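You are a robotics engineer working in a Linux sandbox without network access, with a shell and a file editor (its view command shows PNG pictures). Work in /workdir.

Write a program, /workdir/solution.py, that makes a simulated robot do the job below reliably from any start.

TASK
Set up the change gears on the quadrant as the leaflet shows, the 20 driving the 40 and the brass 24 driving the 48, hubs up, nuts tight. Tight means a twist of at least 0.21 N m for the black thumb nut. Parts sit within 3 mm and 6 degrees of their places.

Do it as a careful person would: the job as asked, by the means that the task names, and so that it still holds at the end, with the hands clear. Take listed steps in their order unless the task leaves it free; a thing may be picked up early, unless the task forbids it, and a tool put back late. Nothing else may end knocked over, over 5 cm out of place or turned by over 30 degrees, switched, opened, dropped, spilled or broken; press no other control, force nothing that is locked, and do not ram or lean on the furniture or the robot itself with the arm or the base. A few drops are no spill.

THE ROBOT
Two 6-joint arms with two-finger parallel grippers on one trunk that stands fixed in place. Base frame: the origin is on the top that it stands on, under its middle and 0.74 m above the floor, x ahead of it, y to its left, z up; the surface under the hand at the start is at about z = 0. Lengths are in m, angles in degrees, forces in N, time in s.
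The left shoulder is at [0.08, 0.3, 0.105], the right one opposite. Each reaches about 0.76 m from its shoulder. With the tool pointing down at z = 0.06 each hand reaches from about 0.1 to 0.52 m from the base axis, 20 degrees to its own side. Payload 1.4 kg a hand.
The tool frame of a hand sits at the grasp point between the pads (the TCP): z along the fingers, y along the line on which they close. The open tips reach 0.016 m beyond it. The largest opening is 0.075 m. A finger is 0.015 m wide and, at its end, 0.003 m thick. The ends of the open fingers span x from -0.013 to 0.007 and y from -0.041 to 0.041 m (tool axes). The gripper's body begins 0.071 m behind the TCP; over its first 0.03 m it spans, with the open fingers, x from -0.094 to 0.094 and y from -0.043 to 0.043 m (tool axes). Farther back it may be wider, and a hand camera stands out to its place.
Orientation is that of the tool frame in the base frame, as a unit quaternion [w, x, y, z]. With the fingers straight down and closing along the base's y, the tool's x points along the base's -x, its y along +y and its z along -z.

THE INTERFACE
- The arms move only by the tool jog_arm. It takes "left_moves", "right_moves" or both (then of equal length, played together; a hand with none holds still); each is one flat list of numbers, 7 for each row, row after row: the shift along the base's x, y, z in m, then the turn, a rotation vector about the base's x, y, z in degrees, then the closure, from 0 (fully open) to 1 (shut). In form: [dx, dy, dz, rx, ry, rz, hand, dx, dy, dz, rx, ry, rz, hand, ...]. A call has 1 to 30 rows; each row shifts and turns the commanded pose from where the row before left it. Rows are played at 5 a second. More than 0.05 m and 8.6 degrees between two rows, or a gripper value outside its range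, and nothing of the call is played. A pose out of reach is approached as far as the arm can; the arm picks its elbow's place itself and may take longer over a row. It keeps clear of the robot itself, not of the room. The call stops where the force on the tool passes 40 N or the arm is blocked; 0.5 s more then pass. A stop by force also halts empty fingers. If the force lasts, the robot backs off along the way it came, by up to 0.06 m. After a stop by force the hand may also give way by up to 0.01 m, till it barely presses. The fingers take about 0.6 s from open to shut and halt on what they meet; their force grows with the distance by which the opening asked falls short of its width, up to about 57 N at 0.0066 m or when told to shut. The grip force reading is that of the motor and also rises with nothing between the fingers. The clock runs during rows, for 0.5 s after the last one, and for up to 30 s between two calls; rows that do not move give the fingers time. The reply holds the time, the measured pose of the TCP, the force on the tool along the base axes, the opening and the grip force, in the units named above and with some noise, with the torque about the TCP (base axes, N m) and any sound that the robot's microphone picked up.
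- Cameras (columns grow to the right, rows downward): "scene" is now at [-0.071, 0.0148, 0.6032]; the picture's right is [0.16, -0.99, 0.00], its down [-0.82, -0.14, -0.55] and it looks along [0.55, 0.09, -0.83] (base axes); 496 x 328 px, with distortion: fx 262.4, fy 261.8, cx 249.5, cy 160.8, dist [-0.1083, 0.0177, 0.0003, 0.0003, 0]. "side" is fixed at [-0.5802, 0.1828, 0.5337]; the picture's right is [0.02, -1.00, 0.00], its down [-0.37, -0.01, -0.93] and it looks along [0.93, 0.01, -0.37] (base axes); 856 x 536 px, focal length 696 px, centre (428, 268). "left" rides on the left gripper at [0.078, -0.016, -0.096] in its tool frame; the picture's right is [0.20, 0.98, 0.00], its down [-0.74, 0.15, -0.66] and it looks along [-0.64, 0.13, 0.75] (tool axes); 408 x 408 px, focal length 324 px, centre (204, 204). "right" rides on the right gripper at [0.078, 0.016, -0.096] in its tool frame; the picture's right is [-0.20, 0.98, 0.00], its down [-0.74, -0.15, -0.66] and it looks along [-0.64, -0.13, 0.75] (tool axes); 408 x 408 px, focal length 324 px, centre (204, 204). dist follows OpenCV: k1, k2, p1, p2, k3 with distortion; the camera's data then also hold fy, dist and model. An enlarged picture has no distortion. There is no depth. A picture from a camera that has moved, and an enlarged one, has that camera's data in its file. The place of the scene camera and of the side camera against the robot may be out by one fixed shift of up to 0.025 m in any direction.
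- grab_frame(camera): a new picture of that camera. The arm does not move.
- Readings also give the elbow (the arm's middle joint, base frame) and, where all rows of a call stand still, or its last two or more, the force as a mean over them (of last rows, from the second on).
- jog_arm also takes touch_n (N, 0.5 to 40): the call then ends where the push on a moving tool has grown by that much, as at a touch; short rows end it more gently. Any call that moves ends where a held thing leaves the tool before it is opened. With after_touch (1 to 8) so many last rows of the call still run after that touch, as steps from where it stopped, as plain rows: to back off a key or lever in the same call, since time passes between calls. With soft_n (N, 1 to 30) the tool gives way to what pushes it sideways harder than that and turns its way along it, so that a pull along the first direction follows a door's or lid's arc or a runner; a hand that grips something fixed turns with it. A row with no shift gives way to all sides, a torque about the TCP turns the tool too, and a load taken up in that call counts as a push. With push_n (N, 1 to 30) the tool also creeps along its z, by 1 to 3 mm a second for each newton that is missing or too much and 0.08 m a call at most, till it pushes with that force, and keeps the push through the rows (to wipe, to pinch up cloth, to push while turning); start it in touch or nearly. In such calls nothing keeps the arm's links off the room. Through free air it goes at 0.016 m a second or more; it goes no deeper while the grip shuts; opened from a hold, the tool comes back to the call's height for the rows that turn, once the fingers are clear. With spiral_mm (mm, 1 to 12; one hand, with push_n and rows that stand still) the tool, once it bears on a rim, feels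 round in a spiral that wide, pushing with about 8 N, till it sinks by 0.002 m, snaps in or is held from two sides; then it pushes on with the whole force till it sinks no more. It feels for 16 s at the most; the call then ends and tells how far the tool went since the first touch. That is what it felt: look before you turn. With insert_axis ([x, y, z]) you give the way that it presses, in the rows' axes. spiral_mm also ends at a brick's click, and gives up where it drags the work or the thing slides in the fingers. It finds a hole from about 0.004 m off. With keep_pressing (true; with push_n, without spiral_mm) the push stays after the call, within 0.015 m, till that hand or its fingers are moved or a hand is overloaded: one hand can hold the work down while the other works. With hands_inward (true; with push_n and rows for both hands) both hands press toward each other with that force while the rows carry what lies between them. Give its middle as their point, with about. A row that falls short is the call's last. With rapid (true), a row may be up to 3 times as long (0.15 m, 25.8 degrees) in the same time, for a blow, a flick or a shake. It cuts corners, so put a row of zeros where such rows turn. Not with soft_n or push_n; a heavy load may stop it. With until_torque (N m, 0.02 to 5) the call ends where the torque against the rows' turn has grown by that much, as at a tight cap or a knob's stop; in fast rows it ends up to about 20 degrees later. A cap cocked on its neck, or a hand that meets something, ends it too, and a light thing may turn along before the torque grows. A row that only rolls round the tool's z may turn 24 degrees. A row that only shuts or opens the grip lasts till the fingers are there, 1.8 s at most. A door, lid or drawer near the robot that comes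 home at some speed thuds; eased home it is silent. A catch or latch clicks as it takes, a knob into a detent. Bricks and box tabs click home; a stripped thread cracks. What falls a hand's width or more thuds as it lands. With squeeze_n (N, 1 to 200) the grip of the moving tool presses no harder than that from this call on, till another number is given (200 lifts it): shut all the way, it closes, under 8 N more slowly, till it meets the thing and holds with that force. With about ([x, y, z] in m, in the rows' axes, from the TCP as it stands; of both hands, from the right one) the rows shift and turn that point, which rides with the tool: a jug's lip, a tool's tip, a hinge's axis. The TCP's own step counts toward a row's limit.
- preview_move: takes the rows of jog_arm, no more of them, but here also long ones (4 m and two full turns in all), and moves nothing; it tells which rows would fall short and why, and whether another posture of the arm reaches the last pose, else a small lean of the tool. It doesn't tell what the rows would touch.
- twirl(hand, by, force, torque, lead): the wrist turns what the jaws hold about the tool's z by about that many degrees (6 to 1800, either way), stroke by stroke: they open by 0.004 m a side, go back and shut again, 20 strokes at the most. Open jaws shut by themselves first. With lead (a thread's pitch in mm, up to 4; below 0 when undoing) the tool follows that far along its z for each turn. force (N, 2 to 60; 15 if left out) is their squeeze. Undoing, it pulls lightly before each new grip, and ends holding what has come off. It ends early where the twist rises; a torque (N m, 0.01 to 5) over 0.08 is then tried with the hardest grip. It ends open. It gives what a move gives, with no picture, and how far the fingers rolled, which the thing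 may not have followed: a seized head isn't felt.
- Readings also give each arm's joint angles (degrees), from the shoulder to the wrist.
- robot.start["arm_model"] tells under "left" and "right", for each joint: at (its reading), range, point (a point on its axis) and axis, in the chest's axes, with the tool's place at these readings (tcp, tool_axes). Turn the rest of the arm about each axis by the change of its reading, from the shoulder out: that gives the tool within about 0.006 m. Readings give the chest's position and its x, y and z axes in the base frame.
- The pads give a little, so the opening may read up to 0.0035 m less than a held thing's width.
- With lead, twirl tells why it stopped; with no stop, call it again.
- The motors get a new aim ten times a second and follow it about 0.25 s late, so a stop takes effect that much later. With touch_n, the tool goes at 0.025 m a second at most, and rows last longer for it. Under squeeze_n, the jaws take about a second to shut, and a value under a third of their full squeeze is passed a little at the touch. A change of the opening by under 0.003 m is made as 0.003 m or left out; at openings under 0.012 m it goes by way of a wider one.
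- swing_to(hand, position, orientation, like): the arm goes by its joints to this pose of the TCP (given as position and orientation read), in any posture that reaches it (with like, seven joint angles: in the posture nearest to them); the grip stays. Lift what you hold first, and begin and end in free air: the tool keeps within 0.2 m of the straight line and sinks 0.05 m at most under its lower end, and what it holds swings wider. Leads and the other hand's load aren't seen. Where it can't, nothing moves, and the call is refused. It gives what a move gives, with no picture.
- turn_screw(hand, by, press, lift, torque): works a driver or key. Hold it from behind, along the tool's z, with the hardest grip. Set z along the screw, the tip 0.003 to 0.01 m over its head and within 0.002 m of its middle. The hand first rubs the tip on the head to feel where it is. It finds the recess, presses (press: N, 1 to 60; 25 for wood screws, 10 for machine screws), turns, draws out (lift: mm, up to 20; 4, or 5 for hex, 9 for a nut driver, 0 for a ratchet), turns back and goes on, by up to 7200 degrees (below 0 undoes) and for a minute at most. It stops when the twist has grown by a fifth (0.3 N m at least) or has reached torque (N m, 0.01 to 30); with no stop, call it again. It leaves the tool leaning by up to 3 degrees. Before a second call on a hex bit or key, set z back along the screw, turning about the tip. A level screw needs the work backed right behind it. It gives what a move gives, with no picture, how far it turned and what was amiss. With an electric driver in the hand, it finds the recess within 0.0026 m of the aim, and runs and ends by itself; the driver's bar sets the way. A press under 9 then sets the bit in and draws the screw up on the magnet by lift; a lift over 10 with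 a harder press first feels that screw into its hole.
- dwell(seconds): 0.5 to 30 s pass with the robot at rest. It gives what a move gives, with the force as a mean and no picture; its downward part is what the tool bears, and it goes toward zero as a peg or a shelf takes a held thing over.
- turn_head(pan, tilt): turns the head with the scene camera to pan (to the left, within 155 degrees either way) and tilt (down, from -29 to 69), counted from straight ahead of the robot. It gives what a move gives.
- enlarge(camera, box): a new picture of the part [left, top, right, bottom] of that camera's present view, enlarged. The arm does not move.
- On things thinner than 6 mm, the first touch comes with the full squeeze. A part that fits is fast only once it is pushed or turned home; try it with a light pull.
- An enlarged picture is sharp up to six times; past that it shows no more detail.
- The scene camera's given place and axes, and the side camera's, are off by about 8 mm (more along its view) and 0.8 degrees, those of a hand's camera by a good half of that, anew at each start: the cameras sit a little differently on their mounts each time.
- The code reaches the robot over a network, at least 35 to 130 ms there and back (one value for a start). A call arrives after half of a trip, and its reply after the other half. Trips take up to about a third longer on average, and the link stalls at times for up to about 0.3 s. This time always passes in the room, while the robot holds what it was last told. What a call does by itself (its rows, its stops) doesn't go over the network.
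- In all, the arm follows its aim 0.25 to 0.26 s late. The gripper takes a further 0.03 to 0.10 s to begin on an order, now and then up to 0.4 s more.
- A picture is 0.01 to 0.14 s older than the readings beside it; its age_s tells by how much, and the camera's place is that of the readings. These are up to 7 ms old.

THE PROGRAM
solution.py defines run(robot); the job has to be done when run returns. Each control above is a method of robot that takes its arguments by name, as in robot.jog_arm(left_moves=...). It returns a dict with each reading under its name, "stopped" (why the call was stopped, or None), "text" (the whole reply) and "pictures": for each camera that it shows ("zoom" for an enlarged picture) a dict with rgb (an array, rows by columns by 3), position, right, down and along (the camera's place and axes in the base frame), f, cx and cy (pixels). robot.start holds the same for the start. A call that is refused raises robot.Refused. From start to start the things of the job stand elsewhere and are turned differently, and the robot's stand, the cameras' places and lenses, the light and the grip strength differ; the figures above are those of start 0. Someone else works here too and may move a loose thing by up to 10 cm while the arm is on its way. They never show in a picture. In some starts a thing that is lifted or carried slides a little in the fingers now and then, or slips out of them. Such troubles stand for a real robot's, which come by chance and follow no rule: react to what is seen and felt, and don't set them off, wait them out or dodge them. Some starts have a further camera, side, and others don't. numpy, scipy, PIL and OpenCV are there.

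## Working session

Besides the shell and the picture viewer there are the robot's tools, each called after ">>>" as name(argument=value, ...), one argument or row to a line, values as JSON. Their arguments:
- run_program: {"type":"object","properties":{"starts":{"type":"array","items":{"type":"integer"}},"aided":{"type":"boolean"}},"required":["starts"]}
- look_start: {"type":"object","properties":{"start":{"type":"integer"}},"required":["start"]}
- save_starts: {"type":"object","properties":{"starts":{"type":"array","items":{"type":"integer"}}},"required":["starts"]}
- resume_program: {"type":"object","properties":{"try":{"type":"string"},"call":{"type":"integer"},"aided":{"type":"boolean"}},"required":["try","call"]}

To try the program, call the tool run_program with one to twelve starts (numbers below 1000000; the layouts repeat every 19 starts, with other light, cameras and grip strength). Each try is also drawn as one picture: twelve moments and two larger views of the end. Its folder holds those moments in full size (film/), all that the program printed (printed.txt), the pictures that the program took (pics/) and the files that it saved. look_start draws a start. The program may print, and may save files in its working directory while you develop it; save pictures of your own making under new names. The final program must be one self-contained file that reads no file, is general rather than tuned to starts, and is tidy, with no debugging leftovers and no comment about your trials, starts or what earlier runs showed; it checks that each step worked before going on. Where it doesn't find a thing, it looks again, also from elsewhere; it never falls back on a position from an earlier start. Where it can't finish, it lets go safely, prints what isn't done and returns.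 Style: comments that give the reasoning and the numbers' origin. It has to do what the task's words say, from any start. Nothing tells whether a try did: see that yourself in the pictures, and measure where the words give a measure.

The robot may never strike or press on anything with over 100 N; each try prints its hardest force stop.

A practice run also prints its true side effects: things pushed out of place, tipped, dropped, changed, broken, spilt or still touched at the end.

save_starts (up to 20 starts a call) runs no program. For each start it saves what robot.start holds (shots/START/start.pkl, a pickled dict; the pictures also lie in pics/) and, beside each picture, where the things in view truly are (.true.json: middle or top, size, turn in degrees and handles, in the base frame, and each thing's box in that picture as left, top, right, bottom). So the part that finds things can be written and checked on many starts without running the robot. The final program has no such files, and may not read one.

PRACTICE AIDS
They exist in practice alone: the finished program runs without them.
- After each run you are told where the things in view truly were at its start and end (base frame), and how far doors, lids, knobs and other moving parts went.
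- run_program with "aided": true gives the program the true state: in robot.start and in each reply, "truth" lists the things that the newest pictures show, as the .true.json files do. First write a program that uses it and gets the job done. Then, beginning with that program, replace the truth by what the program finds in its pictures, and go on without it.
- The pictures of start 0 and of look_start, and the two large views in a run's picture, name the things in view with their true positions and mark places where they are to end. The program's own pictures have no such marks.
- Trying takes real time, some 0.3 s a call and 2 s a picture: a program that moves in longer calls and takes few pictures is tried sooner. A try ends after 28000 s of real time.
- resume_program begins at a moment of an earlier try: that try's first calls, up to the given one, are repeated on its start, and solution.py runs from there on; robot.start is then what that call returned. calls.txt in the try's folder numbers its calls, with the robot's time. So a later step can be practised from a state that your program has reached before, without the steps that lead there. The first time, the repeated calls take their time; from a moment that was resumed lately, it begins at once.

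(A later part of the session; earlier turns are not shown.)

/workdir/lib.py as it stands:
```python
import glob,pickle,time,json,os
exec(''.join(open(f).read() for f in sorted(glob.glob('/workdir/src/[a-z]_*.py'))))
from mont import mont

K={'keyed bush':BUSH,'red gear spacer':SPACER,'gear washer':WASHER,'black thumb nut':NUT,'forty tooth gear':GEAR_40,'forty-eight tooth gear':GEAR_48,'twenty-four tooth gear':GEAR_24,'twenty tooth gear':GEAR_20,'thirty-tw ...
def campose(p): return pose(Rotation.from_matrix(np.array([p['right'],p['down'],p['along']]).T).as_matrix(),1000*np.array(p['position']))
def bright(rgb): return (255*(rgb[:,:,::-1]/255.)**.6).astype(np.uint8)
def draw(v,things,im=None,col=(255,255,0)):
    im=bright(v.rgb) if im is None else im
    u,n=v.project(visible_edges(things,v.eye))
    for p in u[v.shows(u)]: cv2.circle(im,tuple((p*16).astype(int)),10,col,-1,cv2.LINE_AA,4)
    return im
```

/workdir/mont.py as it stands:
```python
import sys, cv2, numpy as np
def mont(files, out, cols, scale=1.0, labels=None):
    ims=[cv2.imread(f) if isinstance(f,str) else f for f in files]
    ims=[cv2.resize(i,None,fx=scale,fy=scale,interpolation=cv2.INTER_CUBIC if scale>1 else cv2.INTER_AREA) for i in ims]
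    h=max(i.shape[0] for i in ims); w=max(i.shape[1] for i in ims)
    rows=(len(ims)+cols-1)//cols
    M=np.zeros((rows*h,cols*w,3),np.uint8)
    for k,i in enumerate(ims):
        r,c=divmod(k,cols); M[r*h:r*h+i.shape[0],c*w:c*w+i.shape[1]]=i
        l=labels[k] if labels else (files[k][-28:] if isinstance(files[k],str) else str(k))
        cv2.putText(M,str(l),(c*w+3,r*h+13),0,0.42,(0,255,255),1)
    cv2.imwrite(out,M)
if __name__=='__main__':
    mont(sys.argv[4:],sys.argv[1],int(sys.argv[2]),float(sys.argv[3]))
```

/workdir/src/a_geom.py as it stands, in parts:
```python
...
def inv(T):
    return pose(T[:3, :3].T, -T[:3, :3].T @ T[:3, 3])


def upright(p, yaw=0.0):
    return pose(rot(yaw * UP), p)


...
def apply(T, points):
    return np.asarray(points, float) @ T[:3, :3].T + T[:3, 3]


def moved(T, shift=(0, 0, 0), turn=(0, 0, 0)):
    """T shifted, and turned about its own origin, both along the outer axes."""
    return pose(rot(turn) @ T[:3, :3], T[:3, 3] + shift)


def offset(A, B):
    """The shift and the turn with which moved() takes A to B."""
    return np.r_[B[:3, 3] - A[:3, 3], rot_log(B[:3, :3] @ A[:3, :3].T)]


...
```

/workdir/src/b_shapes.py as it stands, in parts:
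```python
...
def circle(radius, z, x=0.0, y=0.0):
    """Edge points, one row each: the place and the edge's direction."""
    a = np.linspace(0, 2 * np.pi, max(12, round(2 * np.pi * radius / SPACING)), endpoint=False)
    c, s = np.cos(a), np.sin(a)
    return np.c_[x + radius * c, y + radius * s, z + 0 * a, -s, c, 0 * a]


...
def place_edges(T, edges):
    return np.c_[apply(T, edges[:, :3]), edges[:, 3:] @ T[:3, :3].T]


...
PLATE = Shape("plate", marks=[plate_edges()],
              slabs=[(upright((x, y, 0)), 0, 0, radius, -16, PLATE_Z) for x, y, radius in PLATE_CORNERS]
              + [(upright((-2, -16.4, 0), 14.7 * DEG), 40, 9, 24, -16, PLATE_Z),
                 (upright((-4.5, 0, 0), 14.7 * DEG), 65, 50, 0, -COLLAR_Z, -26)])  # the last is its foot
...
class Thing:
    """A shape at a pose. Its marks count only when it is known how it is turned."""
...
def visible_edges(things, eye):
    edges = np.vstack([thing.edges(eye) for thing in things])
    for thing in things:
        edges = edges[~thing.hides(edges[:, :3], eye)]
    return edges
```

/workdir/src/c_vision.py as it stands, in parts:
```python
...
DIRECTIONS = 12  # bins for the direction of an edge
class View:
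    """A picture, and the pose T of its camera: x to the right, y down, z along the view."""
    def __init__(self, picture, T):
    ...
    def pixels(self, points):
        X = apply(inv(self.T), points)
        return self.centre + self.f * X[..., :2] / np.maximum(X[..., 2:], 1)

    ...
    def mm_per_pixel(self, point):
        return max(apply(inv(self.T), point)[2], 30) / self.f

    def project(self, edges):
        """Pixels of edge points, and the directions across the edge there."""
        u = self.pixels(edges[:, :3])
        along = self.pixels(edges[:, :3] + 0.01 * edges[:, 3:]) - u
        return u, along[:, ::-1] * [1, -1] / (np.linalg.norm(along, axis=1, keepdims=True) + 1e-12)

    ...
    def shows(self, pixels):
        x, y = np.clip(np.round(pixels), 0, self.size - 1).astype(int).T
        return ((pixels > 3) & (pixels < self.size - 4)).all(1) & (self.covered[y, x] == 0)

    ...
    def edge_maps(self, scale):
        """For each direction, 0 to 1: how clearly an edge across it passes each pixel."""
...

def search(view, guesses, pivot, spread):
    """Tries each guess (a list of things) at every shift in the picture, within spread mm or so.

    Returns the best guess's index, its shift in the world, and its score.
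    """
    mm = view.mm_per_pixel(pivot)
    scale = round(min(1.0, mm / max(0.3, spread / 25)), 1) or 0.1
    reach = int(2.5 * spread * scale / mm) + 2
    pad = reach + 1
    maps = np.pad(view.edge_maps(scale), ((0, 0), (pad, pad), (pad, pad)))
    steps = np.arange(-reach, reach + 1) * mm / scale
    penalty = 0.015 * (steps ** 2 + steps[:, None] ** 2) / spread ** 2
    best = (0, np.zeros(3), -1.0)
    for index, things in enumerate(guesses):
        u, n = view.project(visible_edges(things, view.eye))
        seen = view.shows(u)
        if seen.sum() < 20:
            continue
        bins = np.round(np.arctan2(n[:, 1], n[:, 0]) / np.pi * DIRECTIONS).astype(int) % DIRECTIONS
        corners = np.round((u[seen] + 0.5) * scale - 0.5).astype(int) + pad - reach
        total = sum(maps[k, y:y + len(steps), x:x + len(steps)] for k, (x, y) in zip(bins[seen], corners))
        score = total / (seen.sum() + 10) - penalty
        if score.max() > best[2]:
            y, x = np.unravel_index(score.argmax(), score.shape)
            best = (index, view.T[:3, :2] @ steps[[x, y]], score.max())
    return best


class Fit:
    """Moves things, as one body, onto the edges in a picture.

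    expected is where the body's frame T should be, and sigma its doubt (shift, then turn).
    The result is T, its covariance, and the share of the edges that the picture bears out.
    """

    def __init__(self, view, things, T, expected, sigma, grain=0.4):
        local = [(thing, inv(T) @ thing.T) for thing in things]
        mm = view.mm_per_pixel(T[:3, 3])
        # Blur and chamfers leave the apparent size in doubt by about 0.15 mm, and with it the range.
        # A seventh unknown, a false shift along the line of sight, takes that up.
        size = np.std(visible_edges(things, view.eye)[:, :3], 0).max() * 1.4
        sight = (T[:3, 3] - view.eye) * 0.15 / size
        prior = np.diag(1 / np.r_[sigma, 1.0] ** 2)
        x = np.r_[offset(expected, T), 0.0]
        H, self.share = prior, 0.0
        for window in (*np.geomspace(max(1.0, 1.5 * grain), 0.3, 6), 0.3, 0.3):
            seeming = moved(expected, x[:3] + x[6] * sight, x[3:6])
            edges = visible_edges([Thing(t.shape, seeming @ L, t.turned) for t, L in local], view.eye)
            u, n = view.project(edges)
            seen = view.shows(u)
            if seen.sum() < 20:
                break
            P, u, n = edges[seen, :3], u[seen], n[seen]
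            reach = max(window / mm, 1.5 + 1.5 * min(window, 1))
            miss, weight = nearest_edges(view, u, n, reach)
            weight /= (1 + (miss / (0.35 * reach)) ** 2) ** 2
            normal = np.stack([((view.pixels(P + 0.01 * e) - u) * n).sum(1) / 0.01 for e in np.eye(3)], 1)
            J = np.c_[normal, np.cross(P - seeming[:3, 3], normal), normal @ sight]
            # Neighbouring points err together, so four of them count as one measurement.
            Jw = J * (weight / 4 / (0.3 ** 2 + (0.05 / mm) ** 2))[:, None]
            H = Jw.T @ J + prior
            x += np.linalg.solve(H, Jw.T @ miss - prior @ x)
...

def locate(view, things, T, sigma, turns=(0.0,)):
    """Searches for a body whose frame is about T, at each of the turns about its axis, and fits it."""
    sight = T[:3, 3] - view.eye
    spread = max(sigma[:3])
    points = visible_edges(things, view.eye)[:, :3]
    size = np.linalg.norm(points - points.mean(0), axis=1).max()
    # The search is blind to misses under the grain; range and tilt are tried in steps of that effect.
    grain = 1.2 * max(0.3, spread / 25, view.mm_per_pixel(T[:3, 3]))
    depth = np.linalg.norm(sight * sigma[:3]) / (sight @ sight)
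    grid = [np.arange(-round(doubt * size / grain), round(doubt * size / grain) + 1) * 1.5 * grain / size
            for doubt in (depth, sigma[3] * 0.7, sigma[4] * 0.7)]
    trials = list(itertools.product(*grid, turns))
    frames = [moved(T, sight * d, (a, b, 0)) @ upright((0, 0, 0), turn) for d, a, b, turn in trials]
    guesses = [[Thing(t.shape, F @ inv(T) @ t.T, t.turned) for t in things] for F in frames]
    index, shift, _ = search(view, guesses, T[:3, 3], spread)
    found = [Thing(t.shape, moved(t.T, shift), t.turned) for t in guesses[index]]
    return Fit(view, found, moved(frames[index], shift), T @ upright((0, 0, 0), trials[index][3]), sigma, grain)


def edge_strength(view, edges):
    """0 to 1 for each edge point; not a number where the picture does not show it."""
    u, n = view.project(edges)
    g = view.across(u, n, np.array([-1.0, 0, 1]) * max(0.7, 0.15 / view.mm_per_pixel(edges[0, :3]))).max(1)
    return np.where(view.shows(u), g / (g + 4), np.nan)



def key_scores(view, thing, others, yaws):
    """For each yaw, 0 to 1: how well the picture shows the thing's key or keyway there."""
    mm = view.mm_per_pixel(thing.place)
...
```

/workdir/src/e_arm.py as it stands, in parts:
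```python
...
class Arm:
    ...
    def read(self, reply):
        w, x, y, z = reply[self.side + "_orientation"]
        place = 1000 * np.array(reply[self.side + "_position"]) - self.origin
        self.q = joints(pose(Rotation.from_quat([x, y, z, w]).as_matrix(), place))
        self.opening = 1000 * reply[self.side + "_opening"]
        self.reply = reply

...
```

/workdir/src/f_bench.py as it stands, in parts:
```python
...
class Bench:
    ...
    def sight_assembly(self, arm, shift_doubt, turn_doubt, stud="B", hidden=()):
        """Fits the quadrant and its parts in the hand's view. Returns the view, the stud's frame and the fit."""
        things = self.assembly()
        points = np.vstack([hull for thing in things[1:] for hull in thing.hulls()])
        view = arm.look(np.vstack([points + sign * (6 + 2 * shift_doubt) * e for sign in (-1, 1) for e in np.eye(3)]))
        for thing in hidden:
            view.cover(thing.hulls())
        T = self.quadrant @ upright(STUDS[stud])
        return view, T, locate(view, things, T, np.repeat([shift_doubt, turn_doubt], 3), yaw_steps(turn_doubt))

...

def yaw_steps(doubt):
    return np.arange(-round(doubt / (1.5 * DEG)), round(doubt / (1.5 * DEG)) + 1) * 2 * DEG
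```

```bash
cd /workdir; cut -c1-420 runs/009_start0/log.txt; echo; cut -c1-330 runs/009_start9/log.txt; wc -l solution.py
```

```text
[21]   v1 plate share 0.61 [7.7, 27.4, 7.8, 0.5, 0.2, 30.0] sd [1.1, 0.3, 1.4, 0.1, 0.1, 0.1] rng -2.5 12.5s
[21]   v2 plate share 0.61 [-2.0, -0.6, 2.5, -0.0, 0.1, -0.0] sd [1.3, 0.4, 1.6, 0.1, 0.1, 0.1] rng -0.1 0.7s
[21]   v3 plate share 0.61 [-0.0, -0.0, 0.0, 0.0, 0.0, 0.0] sd [1.3, 0.4, 1.6, 0.1, 0.1, 0.1] rng -0.0 0.8s
[21] take_stock -> [('was', 160.0, -98.0), ('was', 199.0, -68.0), ('was', 236.0, -38.0), ('48-', 320.0, -101.0), ('nut', 245.0, -177.0), ('spa', 443.0, 31.0), ('nut', 281.0, 19.0), ('nut', 389.0, -16.0), ('20-', 571.0, 432.0), ('40-', 495.0, 354.0), ('spa', 173.0, -198.0), ('32-', 685.0, 262.0), ('bus', 327.0, 259.0), ('bus', 395.0, 295.0), ('24-', 514.0, 118.0), ('bus', 319.0, 408.0)]
[21] [[644.0, 772.0], [4.0, 332.0], [-140.0, 188.0], [-20.0, -396.0], [4.0, -420.0], [264.0, -556.0], [996.0, 172.0], [996.0, 416.0]] [('leaflet', [528.0, -4.0, 0.0], -45), ('wall', [264.0, -556.0, 0.0], -45), ('wall', [996.0, 172.0, 0.0], 0), ('wall', [996.0, 416.0, 0.0], 45)]
[25]   v0 fingers share 0.71 [1.8, 3.7, -6.9, -0.2, 0.1, 0.1] sd [0.2, 0.1, 0.3, 0.2, 0.2, 0.2] rng -0.0 0.1s
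[26]   v5 plate share 0.27 [0.9, 17.9, -8.5, -2.1, 1.1, -3.3] sd [0.5, 0.2, 0.5, 0.1, 0.1, 0.1] rng 0.0 12.4s
[28]   v0 fingers share 0.69 [0.1, 0.0, -0.6, -0.2, -0.1, 0.1] sd [0.2, 0.1, 0.3, 0.2, 0.2, 0.2] rng -0.0 0.1s
[29]   v6 plate share 0.64 [0.7, 13.4, -3.4, -0.8, 2.8, -0.4] sd [0.3, 0.5, 0.5, 0.1, 0.1, 0.1] rng -0.0 12.3s
[31]   v0 fingers share 0.68 [-0.0, -0.0, -0.0, -0.1, 0.1, -0.2] sd [0.2, 0.1, 0.3, 0.2, 0.2, 0.2] rng -0.0 0.1s
[32]   v7 plate share 0.48 [1.0, -1.2, 0.8, 0.1, 0.1, 0.3] sd [0.3, 0.7, 0.3, 0.0, 0.0, 0.1] rng 0.0 12.4s
[35]   v0 fingers share 0.62 [0.1, -0.0, 0.4, -0.2, -0.2, -0.0] sd [0.2, 0.1, 0.3, 0.2, 0.2, 0.2] rng 0.0 0.1s
[36]   v8 plate share 0.46 [-0.3, -0.3, 0.7, 0.3, 0.4, -0.1] sd [0.7, 0.3, 0.2, 0.0, 0.0, 0.0] rng -0.0 14.0s
[38]   v0 fingers share 0.70 [0.0, 0.0, 0.1, -0.1, 0.0, 0.0] sd [0.2, 0.1, 0.3, 0.2, 0.2, 0.2] rng 0.0 0.1s
[39]   v9 plate share 0.59 [0.6, 1.2, 0.1, -0.1, 0.0, -0.0] sd [0.5, 0.1, 0.6, 0.0, 0.0, 0.0] rng 0.0 3.1s
[39] calibrate -> ('left', [-0.1, -0.5, 0.4, -2.7, -1.2, -0.3], [-17.3, -17.2, -0.5, -1.6, -3.3, 7.0], [0.31, -0.1, -0.06], 'resid', [[0.2, 0.1, -0.3, 0.2, 0.1, -0.0], [0.1, 0.4, -0.2, -0.1, -0.2, 0.0], [0.4, -0.3, 0.8, -0.2, 0.0, -0.1], [-0.4, -0.4, -0.6, -0.1, 0.0, 0.0]])
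[40] arrive [1.0, 0.7, -1.9, -0.2, -0.0, -0.2]
[46] settle [np.float64(1.6), np.float64(1.7), np.float64(0.4), np.float64(1.5), np.float64(1.0), np.float64(1.0)] [-0.3, 0.8, -0.4, -0.0, 0.1, 0.0]
[52] settle [np.float64(3.7), np.float64(2.4), np.float64(1.3), np.float64(2.1), np.float64(0.4), np.float64(1.1)] [-0.3, 0.2, -0.0, 0.0, 0.0, -0.0]
[58] settle [np.float64(6.1), np.float64(2.0), np.float64(1.2), np.float64(0.2), np.float64(1.7), np.float64(0.9)] [0.6, 0.7, 0.5, -0.0, -0.2, 0.2]
[64] settle [np.float64(5.8), np.float64(0.7), np.float64(1.0), np.float64(1.1), np.float64(0.4), np.float64(1.5)] [-0.9, 0.5, -0.2, 0.1, 0.1, -0.2]
[70] settle [np.float64(1.5), np.float64(0.8), np.float64(0.9), np.float64(0.2), np.float64(0.9), np.float64(0.8)] [1.2, -1.2, -0.9, 0.1, -0.2, -0.2]
[76] settle [np.float64(2.4), np.float64(0.6), np.float64(1.1), np.float64(0.3), np.float64(0.6), np.float64(0.5)] [0.1, -0.5, 0.0, -0.1, -0.0, 0.1]
[82] settle [np.float64(1.6), np.float64(1.4), np.float64(1.2), np.float64(1.3), np.float64(0.9), np.float64(0.8)] [-0.5, 0.4, -0.4, -0.1, 0.1, 0.1]
[88] settle [np.float64(3.2), np.float64(1.9), np.float64(0.6), np.float64(0.8), np.float64(0.5), np.float64(0.5)] [-0.6, 0.1, -0.1, 0.0, 0.1, 0.1]
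[94]   v0 fingers share 0.76 [-7.4, -6.1, 8.0, 0.3, -0.0, -0.1] sd [0.3, 0.1, 0.3, 0.2, 0.2, 0.2] rng 0.0 0.1s
[95]   v10 plate share 0.57 [10.8, 7.7, -1.5, -1.7, -0.3, 0.4] sd [0.4, 0.5, 0.5, 0.1, 0.1, 0.0] rng 0.0 14.0s
[97]   v0 fingers share 0.70 [-0.1, -0.1, -0.0, 0.2, -0.0, -0.0] sd [0.3, 0.1, 0.4, 0.2, 0.2, 0.2] rng 0.0 0.1s
[98]   v11 plate share 0.55 [-1.3, 1.1, 2.2, 0.3, 0.0, -0.0] sd [0.7, 0.2, 0.3, 0.0, 0.0, 0.0] rng -0.0 26.4s
[100]   v0 fingers share 0.74 [-0.1, 0.0, 0.0, 0.2, -0.2, 0.0] sd [0.3, 0.1, 0.3, 0.2, 0.2, 0.2] rng 0.0 0.1s
[101]   v12 plate share 0.54 [0.6, -0.6, 0.5, -0.1, 0.1, -0.1] sd [0.7, 0.1, 0.2, 0.0, 0.0, 0.0] rng 0.0 14.8s
[103]   v0 fingers share 0.70 [-0.1, -0.0, 0.4, 0.1, -0.1, 0.0] sd [0.3, 0.1, 0.3, 0.2, 0.2, 0.2] rng 0.0 0.1s
[104]   v13 plate share 0.48 [1.2, -1.3, -1.0, 0.2, 0.0, -0.3] sd [0.4, 0.5, 0.2, 0.0, 0.0, 0.0] rng 0.0 8.4s
[106]   v0 fingers share 0.66 [-0.1, -0.1, 0.5, 0.1, -0.0, -0.0] sd [0.3, 0.1, 0.3, 0.2, 0.2, 0.2] rng 0.0 0.1s
[107]   v14 plate share 0.49 [0.4, -1.1, -0.7, 0.7, 0.3, -0.1] sd [0.1, 0.7, 0.3, 0.1, 0.0, 0.1] rng -0.0 4.2s
[109]   v0 fingers share 0.69 [-0.1, -0.0, 0.1, -0.0, -0.0, -0.0] sd [0.3, 0.1, 0.3, 0.2, 0.2, 0.2] rng 0.0 0.1s
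[110]   v15 plate share 0.51 [-1.8, 0.9, -0.3, 0.3, 0.2, 0.2] sd [0.0, 0.7, 0.3, 0.1, 0.0, 0.0] rng 0.0 3.8s
[110] calibrate -> ('right', [-0.8, -0.0, 0.6, -1.8, -1.2, -0.0], [-16.3, -13.6, -0.9, 7.3, 5.6, -8.2], [-0.37, 0.05, 0.09], 'resid', [[0.2, 0.4, -0.3, -0.0, -0.1, 0.1], [-1.0, -0.7, 1.0, -0.1, 0.0, -0.0], [-0.2, -0.7, 0.3, -0.1, 0.1, 0.0], [1.6, 0.2, -0.2, 0.1, 0.3, -0.1], [0.8, 0.9, 1.0, 0.6, 0.0, -0.2], [-1.3, 0.6, -0.6, 0.2, -0.3, -0.1]])

[21]   v1 plate share 0.58 [17.5, 39.5, -13.5, 0.1, 0.5, 30.0] sd [1.1, 0.7, 1.5, 0.1, 0.1, 0.0] rng 5.0 12.2s
[21]   v2 plate share 0.61 [4.7, 3.1, -6.7, 0.2, -0.1, 0.1] sd [1.2, 0.8, 1.7, 0.1, 0.1, 0.0] rng 0.2 0.8s
[21]   v3 plate share 0.61 [0.2, 0.1, -0.2, 0.0, -0.0, 0.0] sd [1.2, 0.8, 1.7, 0.1, 0.1, 0.0] rng 0.0 0.7s
[21] take_stock -> [('was', 132.0, 157.0), ('was', 90.0, 132.0), ('was', 49.0, 108.0), ('48-', 277.0, 35.0), ('nut', 187.0, 75.0), ('32-', 649.0, 397.0), ('bus', 404.0, 207.0), ('bus', 568.0, 526.0), ('bus', 417.0, 384.0), ('nut', 207.0, 300.0), ('40-', 505.0, 333.0), ('20-', 237.0, 214.0), ('spa', 131.0, -56.0), ('spa', 105.0, 
[21] [[624.0, 896.0], [600.0, 896.0], [112.0, 604.0], [-176.0, 316.0], [-56.0, -252.0], [12.0, -320.0], [240.0, -424.0], [996.0, 340.0], [996.0, 520.0]] [('leaflet', [512.0, 156.0, 0.0], -44), ('wall', [240.0, -424.0, 0.0], -45), ('wall', [996.0, 340.0, 0.0], 0), ('wall', [996.0, 520.0, 0.0], 45)]
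[25]   v0 fingers share 0.72 [2.7, 2.9, -0.3, 0.1, 0.1, -0.1] sd [0.2, 0.1, 0.3, 0.2, 0.2, 0.2] rng -0.0 0.1s
[26]   v5 plate share 0.32 [-7.8, -17.1, 6.0, 0.1, 1.8, -0.6] sd [0.6, 0.1, 0.5, 0.1, 0.1, 0.1] rng -0.0 12.1s
[28]   v0 fingers share 0.69 [0.1, 0.0, -0.1, -0.1, 0.0, 0.1] sd [0.2, 0.1, 0.3, 0.2, 0.2, 0.2] rng -0.0 0.1s
[29]   v6 plate share 0.54 [0.5, -16.2, 1.7, -0.6, 0.1, 0.1] sd [0.5, 0.4, 0.5, 0.1, 0.1, 0.1] rng 0.0 14.0s
[31]   v0 fingers share 0.66 [0.0, 0.0, -0.5, 0.0, -0.1, 0.1] sd [0.2, 0.1, 0.3, 0.2, 0.2, 0.2] rng -0.0 0.1s
[32]   v7 plate share 0.47 [-0.8, 1.4, -0.3, 0.2, 0.1, 0.5] sd [0.5, 0.5, 0.3, 0.1, 0.1, 0.1] rng -0.0 11.9s
[36]   v0 fingers share 0.67 [0.0, 0.0, -0.4, -0.1, -0.1, 0.1] sd [0.2, 0.1, 0.3, 0.2, 0.2, 0.2] rng -0.0 0.1s
[37]   v8 plate share 0.29 [-4.7, 1.6, -0.5, -0.6, 1.5, -1.9] sd [0.5, 0.5, 0.3, 0.1, 0.0, 0.0] rng -0.0 12.0s
[39]   v0 fingers share 0.71 [0.0, 0.0, -0.0, -0.1, -0.0, 0.0] sd [0.2, 0.1, 0.3, 0.2, 0.2, 0.2] rng -0.0 0.1s
[40]   v9 plate share 0.48 [-0.9, 1.4, 0.1, -0.5, 0.3, -0.2] sd [0.4, 0.3, 0.6, 0.0, 0.1, 0.0] rng 0.0 9.6s
[40] calibrate -> ('left', [-0.1, -0.2, -0.0, -0.1, -0.6, 0.2], [-0.2, 13.6, -1.1, -2.4, -2.9, 0.9], [-0.04, -0.24, 0.05], 'resid', [[0.2, -0.2, -0.3, 0.0, 0.1, -0.1], [0.0, 0.5, 0.8, -0.1, -0.3, 0.1], [-0.0, -0.4, 0.2, -0.3, 0.1, -0.0]])
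[41] arrive [1.4, 1.0, -2.3, 0.5, -0.1, 0.1]
[47] settle [np.float64(2.2), np.float64(1.1), np.float64(1.3), np.float64(1.9), np.float64(0.5), np.float64(1.2)] [-1.1, 0.5, -0.1, -0.0, 0.4, 0.1]
[53] settle [np.float64(3.1), np.float64(1.2), np.float64(0.3), np.float64(0.8), np.float64(0.9), np.float64(0.2)] [-0.0, 0.3, 0.0, -0.2, 0.1, -0.1]
[59] settle [np.float64(5.7), np.float64(0.7), np.float64(1.6), np.float64(1.5), np.float64(1.0), np.float64(0.3)] [-1.5, 0.6, -1.7, -0.0, 0.2, 0.1]
[65] settle [np.float64(3.6), np.float64(0.5), np.float64(1.2), np.float64(0.6), np.float64(0.7), np.float64(0.9)] [0.5, 0.5, -0.1, 0.0, -0.2, 0.2]
[71] settle [np.float64(1.9), np.float64(0.3), np.float64(0.5), np.float64(1.4), np.float64(1.5), np.float64(1.2)] [-0.9, 0.6, 0.3, -0.1, -0.3, 0.2]
[77] settle [np.float64(4.0), np.float64(0.8), np.float64(1.2), np.float64(1.5), np.float64(1.3), np.float64(1.0)] [-0.0, -0.1, 1.0, 0.1, -0.1, -0.2]
[83] settle [np.float64(2.5), np.float64(1.2), np.float64(1.3), np.float64(0.5), np.float64(0.8), np.float64(0.1)] [-0.8, -0.1, -0.6, 0.0, 0.1, 0.1]
[89] settle [np.float64(2.9), np.float64(1.6), np.float64(0.6), np.float64(0.6), np.float64(0.5), np.float64(0.3)] [-0.1, 1.5, 0.5, 0.0, 0.1, 0.1]
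[95]   v0 fingers share 0.72 [2.8, -4.1, -5.8, -0.0, 0.0, -0.1] sd [0.2, 0.1, 0.3, 0.2, 0.2, 0.2] rng -0.0 0.1s
[96]   v10 plate share 0.27 [-2.4, -4.9, 20.4, 0.3, 1.3, -3.8] sd [0.3, 0.6, 0.3, 0.1, 0.1, 0.0] rng -0.0 13.1s
[98]   v0 fingers share 0.66 [0.0, -0.0, 0.0, -0.0, -0.0, -0.0] sd [0.2, 0.1, 0.3, 0.2, 0.2, 0.2] rng 0.0 0.1s
[99]   v11 plate share 0.28 [-1.9, -8.5, 24.1, -0.2, 2.3, -3.8] sd [0.4, 0.6, 0.2, 0.1, 0.1, 0.0] rng -0.0 12.2s
[101]   v0 fingers share 0.62 [0.0, 0.0, 0.0, -0.0, -0.1, -0.0] sd [0.2, 0.1, 0.3, 0.2, 0.2, 0.2] rng 0.0 0.1s
[102]   v12 plate share 0.37 [3.2, -7.0, 12.3, 0.5, -0.3, -2.8] sd [0.1, 0.7, 0.3, 0.1, 0.1, 0.1] rng -0.0 12.2s
[102] calibrate TROUBLE the right hand's camera did not find the quadrant
[102] Traceback (most recent call last):
  File "solution.py", line 1149, in run
    b.park(arm); b.right.origin+=arm.errors[6:9]; b.calibrate(b.right); b.park(b.right)
                                                  ~~~~~~~~~~~^^^^^^^^^
  File "solution.py", line 1126, in g
    try: r=f(s,*a,**k)
           ~^^^^^^^^^^
  File "solution.py", line 1077, in calibrate
    raise Trouble(f"the {arm.side} hand's camera did not find the quadrant")
<run_path>.Trouble: the right hand's camera did not find the quadrant

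1151 solution.py
```

```bash
cd /workdir; python3 mont.py my/m1.png 3 0.75 runs/009_start0/v005* runs/009_start0/v006* runs/009_start9/v008* runs/009_start9/v010* runs/009_start9/v011* runs/009_start9/v012*
```

```text
(no output)
```

View /workdir/my/m1.png

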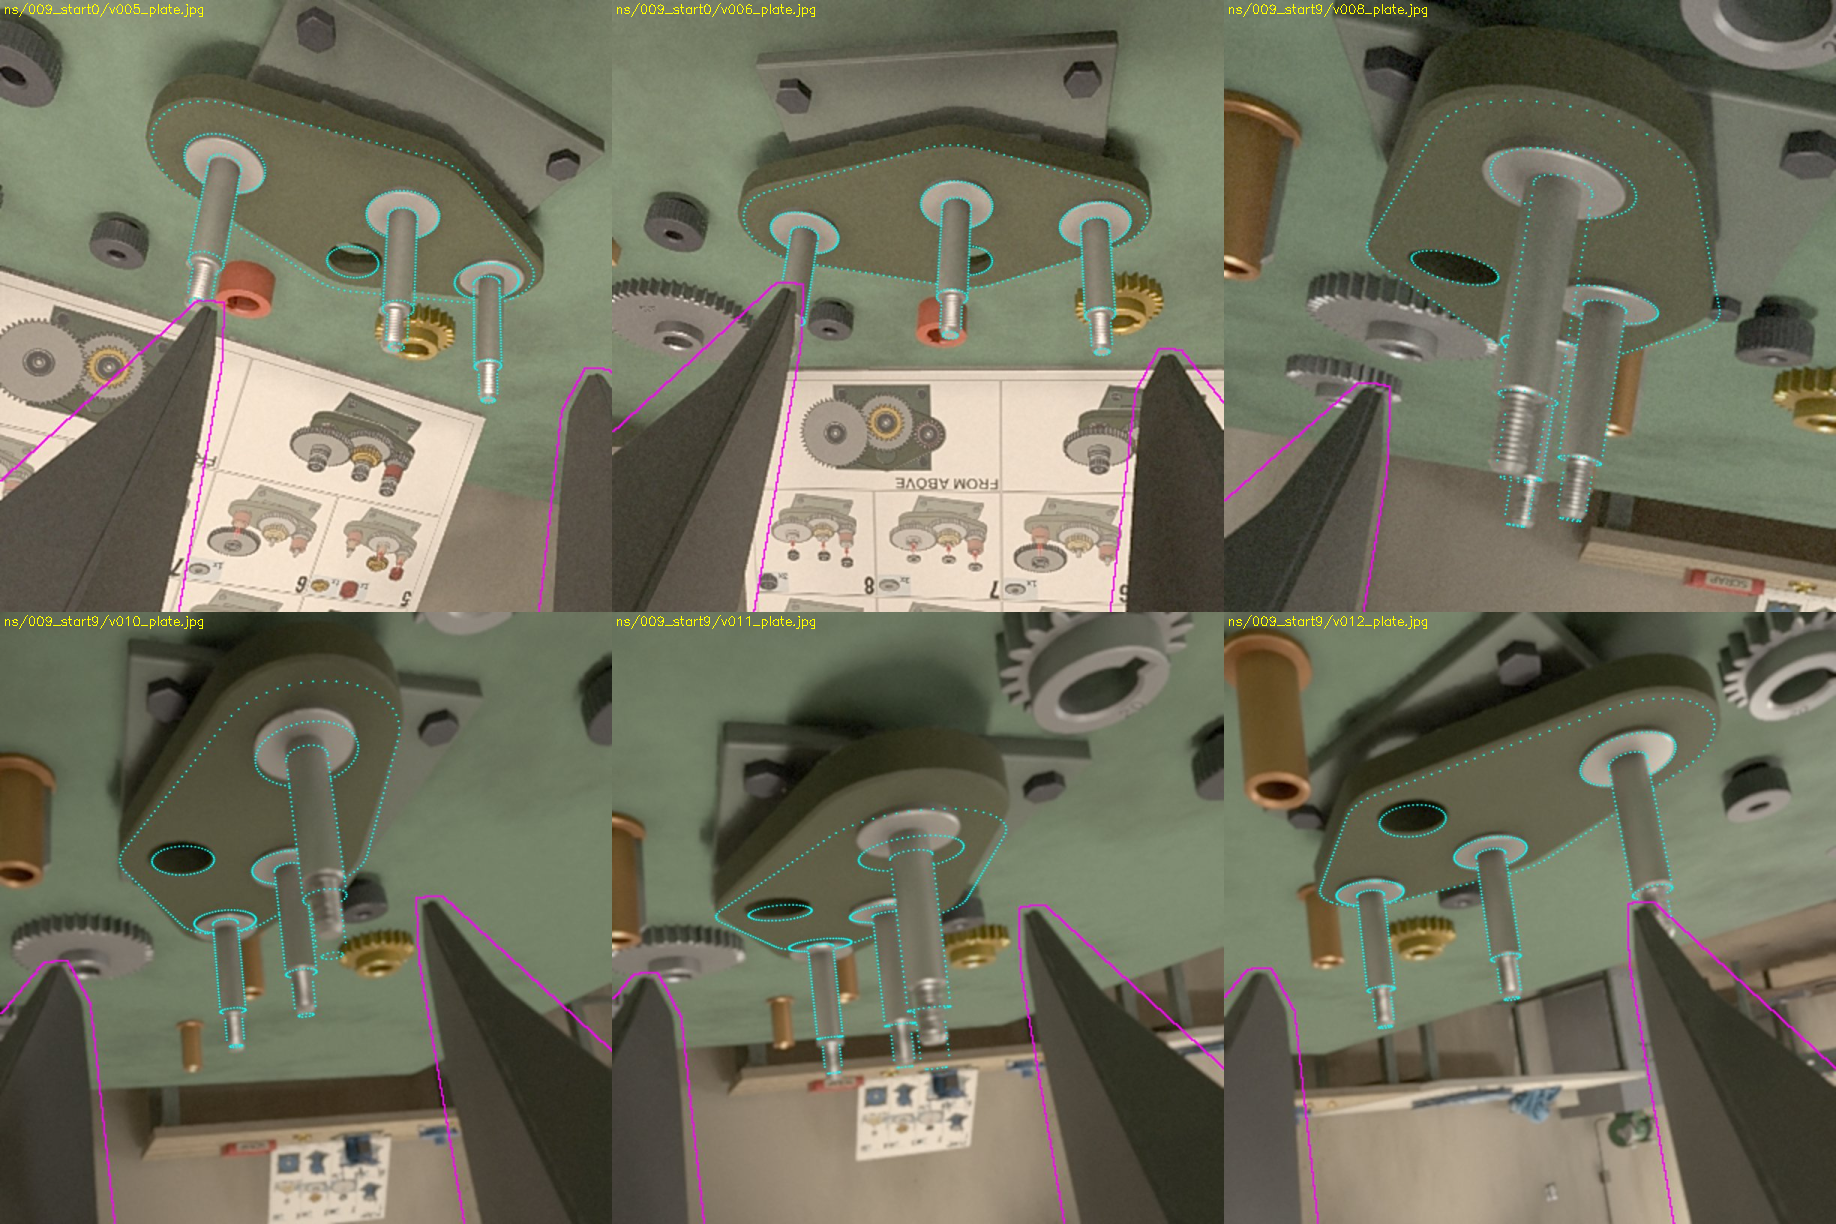

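```bash
cd /workdir; python3 - <<'E'
s=open('/workdir/src/c_vision.py').read()
a=s.index('def search('); b=s.index('class Fit:')
s=s[:a]+'''def search(view, guesses, pivot, spread, grain):
    """Tries each guess (a set of edges) at every shift in the picture, in steps of grain mm.

    Returns the index of the best guess and its shift in the world.
    """
    mm = view.mm_per_pixel(pivot)
    scale = min(1.0, 2 ** (round(2 * np.log2(mm / grain)) / 2))
    reach = int(2.5 * spread * scale / mm) + 2
    pad = reach + 1
    maps = np.pad(view.edge_maps(scale), ((0, 0), (pad, pad), (pad, pad)))
    steps = np.arange(-reach, reach + 1) * mm / scale
    penalty = 0.01 * (steps ** 2 + steps[:, None] ** 2) / (spread + grain) ** 2
    best = (-1.0, 0, np.zeros(3))
    for index, edges in enumerate(guesses):
        u, n = view.project(edges)
        seen = view.shows(u)
        bins = np.round(np.arctan2(n[:, 1], n[:, 0]) / np.pi * DIRECTIONS).astype(int) % DIRECTIONS
        corners = np.round((u[seen] + 0.5) * scale - 0.5).astype(int) + pad - reach
        total = sum(maps[k, y:y + len(steps), x:x + len(steps)] for k, (x, y) in zip(bins[seen], corners))
        score = total / (seen.sum() + 10) - penalty
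        if score.max() > best[0]:
            y, x = np.unravel_index(score.argmax(), score.shape)
            best = (score.max(), index, view.T[:3, :2] @ steps[[x, y]])
    return best[1:]


'''+s[b:]
a=s.index('def locate('); b=s.index('def edge_strength')
s=s[:a]+'''def locate(view, things, T, sigma, turns=(0.0,)):
    """Searches for a body whose frame is about T, at each of the turns about its axis, and fits it."""
    def body(frame):
        return [Thing(thing.shape, frame @ inv(T) @ thing.T, thing.turned) for thing in things]

    def outline(frame):
        edges = visible_edges(body(frame), view.eye)
        return place_edges(inv(frame), edges[::len(edges) // 400 + 1])

    sight = T[:3, 3] - view.eye
    points = outline(T)[:, :3]
    size = np.linalg.norm(points - points.mean(0), axis=1).max()
    # Shifts across the view are all tried. Range and turns are tried in steps that halve each round.
    spread = max(sigma[:3])
    steps = 1.2 * np.array([np.linalg.norm(sight * sigma[:3]) / (sight @ sight), *sigma[3:]])
    frames = [T @ upright((0, 0, 0), turn) for turn in turns]
    expected = None
    while expected is None or size * steps.max() > 0.4:
        grain = max(0.3, spread / 15, size * steps.max() / 2.5)
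        grid = list(itertools.product(*[(0, -step, step) if size * step > 0.8 * grain else (0,) for step in steps]))
        trials = [(moved(frame, sight * d, turn), edges) for frame, edges in zip(frames, map(outline, frames))
                  for d, *turn in grid]
        index, shift = search(view, [place_edges(*trial) for trial in trials], T[:3, 3], spread, grain)
        expected = frames[index // len(grid)] if expected is None else expected
        frames, spread, steps = [moved(trials[index][0], shift)], max(spread / 3, 1), steps * 0.6
    return Fit(view, body(frames[0]), frames[0], expected, sigma)


'''+s[b:]
s=s.replace("def __init__(self, view, things, T, expected, sigma, grain=0.4):","def __init__(self, view, things, T, expected, sigma):")
s=s.replace("for window in (*np.geomspace(max(1.0, 1.5 * grain), 0.3, 6), 0.3, 0.3):","for window in (1.0, 0.8, 0.6, 0.45, 0.3, 0.3, 0.3):")
s=s.replace("reach = max(window / mm, 1.5 + 1.5 * min(window, 1))","reach = max(window / mm, 1.5 + 1.5 * window)")
open('/workdir/src/c_vision.py','w').write(s)
s=open('/workdir/src/f_bench.py').read()
s=s.replace(", yaw_steps(turn_doubt))",")"); s=s[:s.index('def yaw_steps')].rstrip()+'\n'
open('/workdir/src/f_bench.py','w').write(s)
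E
cat >> lib.py <<'E'
SH={s.name:s for s in list(globals().values()) if isinstance(s,Shape)}
def views(run):
    for n,call,rgb,f,c,VT,cov,things,T,sigma,res in pickle.load(open(f'runs/{run}/views.pkl','rb')):
        if n==0: continue
        v=View(dict(rgb=rgb,f=f,cx=c[0]+.5,cy=c[1]+.5),VT); v.covered=cov
        yield n,v,[Thing(SH[a],b,c) for a,b,c in things],T,sigma,res
def o6(A,B): return (offset(A,B)*[1,1,1,57.3,57.3,57.3]).round(1).tolist()
E
cat > t15.py <<'E'
from lib import *
for run in ('009_start0','009_start9'):
    for n,v,things,T,sigma,res in views(run):
        t0=time.time(); f=locate(v,things,T,sigma); print(n,sigma[0],'%.2f'%f.share,o6(T,f.T),'was',o6(T,res),'%.1fs'%(time.time()-t0))
E
python3 t15.py
```

```text
5 25.0 0.63 [0.8, 18.1, -8.5, 0.4, 2.9, -0.7] was [0.9, 17.9, -8.5, -2.1, 1.1, -3.3] 0.7s
6 25.0 0.64 [0.7, 13.4, -3.4, -0.8, 2.8, -0.4] was [0.7, 13.4, -3.4, -0.8, 2.8, -0.4] 0.6s
7 10.0 0.48 [1.0, -1.2, 0.8, 0.1, 0.1, 0.3] was [1.0, -1.2, 0.8, 0.1, 0.1, 0.3] 0.5s
8 10.0 0.46 [-0.3, -0.4, 0.7, 0.3, 0.4, -0.1] was [-0.3, -0.3, 0.7, 0.3, 0.4, -0.1] 0.5s
9 6.0 0.59 [0.6, 1.2, 0.1, -0.1, 0.0, -0.0] was [0.6, 1.2, 0.1, -0.1, 0.0, -0.0] 0.5s
10 25.0 0.53 [10.4, 7.2, -1.1, -1.7, -0.3, 0.4] was [10.8, 7.7, -1.5, -1.7, -0.3, 0.4] 0.6s
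11 10.0 0.55 [-1.3, 1.1, 2.2, 0.3, 0.0, -0.0] was [-1.3, 1.1, 2.2, 0.3, 0.0, -0.0] 0.5s
12 10.0 0.54 [0.6, -0.6, 0.5, -0.1, 0.1, -0.2] was [0.6, -0.6, 0.5, -0.1, 0.1, -0.1] 0.6s
13 6.0 0.48 [1.2, -1.3, -1.0, 0.1, 0.0, -0.3] was [1.2, -1.3, -1.0, 0.2, 0.0, -0.3] 0.4s
14 6.0 0.50 [0.4, -1.2, -0.7, 0.6, 0.3, -0.1] was [0.4, -1.1, -0.7, 0.7, 0.3, -0.1] 0.5s
15 6.0 0.51 [-1.8, 1.0, -0.3, 0.3, 0.2, 0.2] was [-1.8, 1.0, -0.3, 0.3, 0.2, 0.2] 0.5s
5 25.0 0.53 [-0.8, -17.4, 0.3, -0.7, 0.5, -0.3] was [-7.8, -17.1, 6.0, 0.1, 1.8, -0.6] 0.6s
6 25.0 0.54 [0.5, -16.2, 1.7, -0.6, 0.1, 0.0] was [0.5, -16.2, 1.7, -0.6, 0.1, 0.1] 0.6s
7 10.0 0.47 [-0.8, 1.4, -0.2, 0.2, 0.1, 0.6] was [-0.8, 1.4, -0.3, 0.2, 0.1, 0.5] 0.5s
8 10.0 0.40 [-2.3, 4.1, -1.6, -0.3, 1.2, -0.0] was [-4.7, 1.6, -0.5, -0.6, 1.5, -1.9] 0.5s
9 10.0 0.48 [-0.9, 1.4, 0.1, -0.5, 0.3, -0.2] was [-0.9, 1.4, 0.1, -0.5, 0.3, -0.2] 0.5s
10 25.0 0.38 [-2.8, -5.7, 20.7, 3.4, -0.6, -3.6] was [-2.4, -4.9, 20.4, 0.3, 1.3, -3.8] 0.6s
11 25.0 0.31 [-3.7, -11.9, 24.3, 2.7, 0.1, -3.4] was [-1.9, -8.6, 24.1, -0.2, 2.3, -3.8] 0.6s
12 25.0 0.40 [2.8, -1.9, 10.4, 2.4, -0.1, -4.4] was [3.2, -7.0, 12.4, 0.5, -0.3, -2.8] 0.6s
```

```bash
cd /workdir; cat > t15.py <<'E'
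from lib import *
ims=[]
for n,v,things,T,sigma,res in views('009_start9'):
    if n in (8,10,11,12):
        f=locate(v,things,T,sigma); g=f
        for k in range(3):
            g=locate(v,[Thing(t.shape,g.T@inv(T)@t.T,t.turned) for t in things],g.T,sigma); print(n,'%.2f'%g.share,o6(T,g.T))
        for h in (f,g): ims.append(draw(v,[Thing(t.shape,h.seeming@inv(T)@t.T,t.turned) for t in things]))
mont(ims[::2]+ims[1::2],'my/m1.png',4,1.1)
E
python3 t15.py
```

```text
8 0.40 [-2.3, 4.1, -1.6, -0.3, 1.1, -0.0]
8 0.37 [-3.2, 3.2, -1.2, -0.4, 1.3, -0.1]
8 0.40 [-2.3, 4.1, -1.6, -0.3, 1.2, -0.0]
10 0.38 [-2.8, -5.6, 20.8, 3.5, -0.5, -3.6]
10 0.38 [-2.8, -5.5, 20.8, 3.5, -0.5, -3.6]
10 0.38 [-2.9, -5.7, 20.9, 3.5, -0.5, -3.6]
11 0.41 [-2.7, -9.5, 23.8, 4.2, 0.2, -3.6]
11 0.40 [-2.7, -9.5, 23.9, 4.2, 0.2, -3.6]
11 0.44 [-1.3, -7.4, 23.6, 4.1, 0.3, -3.8]
12 0.41 [2.9, -3.6, 11.1, 2.0, 0.0, -3.9]
12 0.41 [2.9, -4.3, 11.3, 1.7, -0.1, -3.7]
12 0.42 [2.9, -4.4, 11.4, 1.7, -0.1, -3.7]
```

View /workdir/my/m1.png

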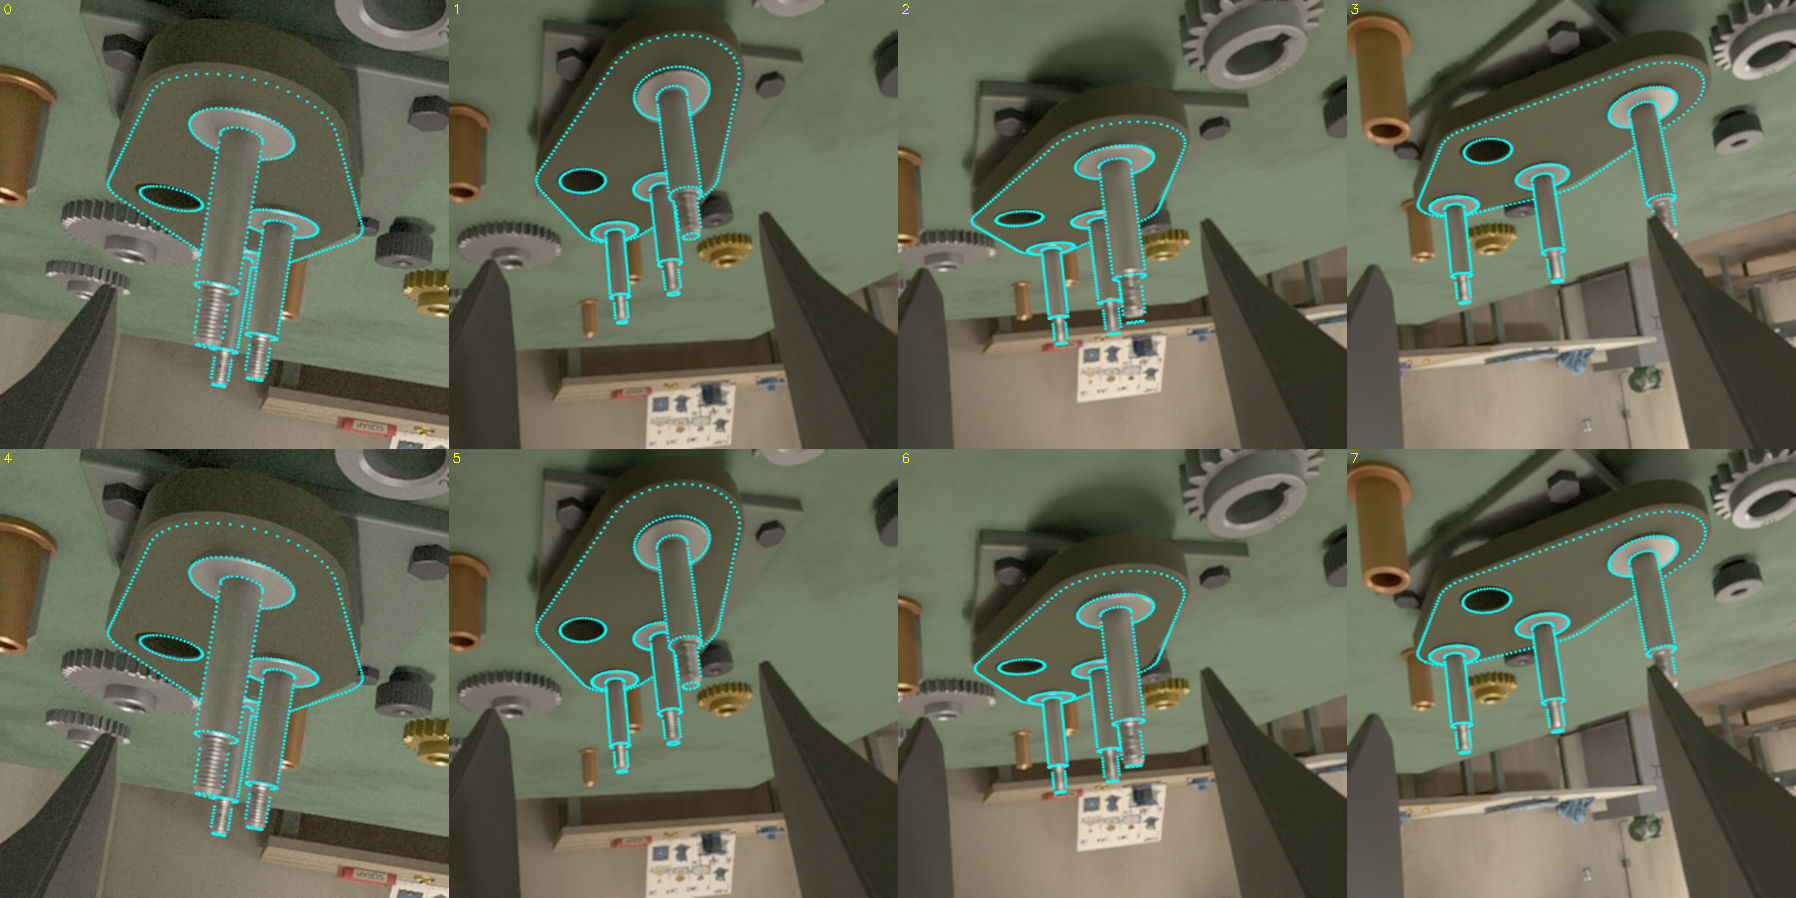

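```bash
cd /workdir; cat > t16.py <<'E'
from lib import *
L=[]
for run in ('009_start0','009_start9'):
    for n,v,things,T,sigma,res in views(run):
        f=locate(v,things,T,sigma)
        if f.share>.45: L.append((v,f.seeming))
ims=[]
for z in (-3,-4.5):
    X,Y=np.meshgrid(np.arange(-105,95,.22),np.arange(50,-80,-.22)); H=0
    for v,T in L:
        im=cv2.remap(v.root,v.pixels(apply(T,np.dstack([X,Y,z+0*X]))).astype(np.float32),None,cv2.INTER_CUBIC); im=cv2.GaussianBlur(im,(0,0),2)
        g=np.sqrt((cv2.Sobel(im,cv2.CV_32F,1,0)**2+cv2.Sobel(im,cv2.CV_32F,0,1)**2).sum(2)); H=H+g/(g+1.5)
    im=cv2.cvtColor((H/H.max()*255).astype(np.uint8),cv2.COLOR_GRAY2BGR)
    for p in PLATE.marks[::2]: cv2.circle(im,(int((p[0]+105)/.22),int((50-p[1])/.22)),1,(0,0,255),-1)
    ims.append(im)
mont(ims,'my/m1.png',2)
E
python3 t16.py
```

```text
(no output)
```

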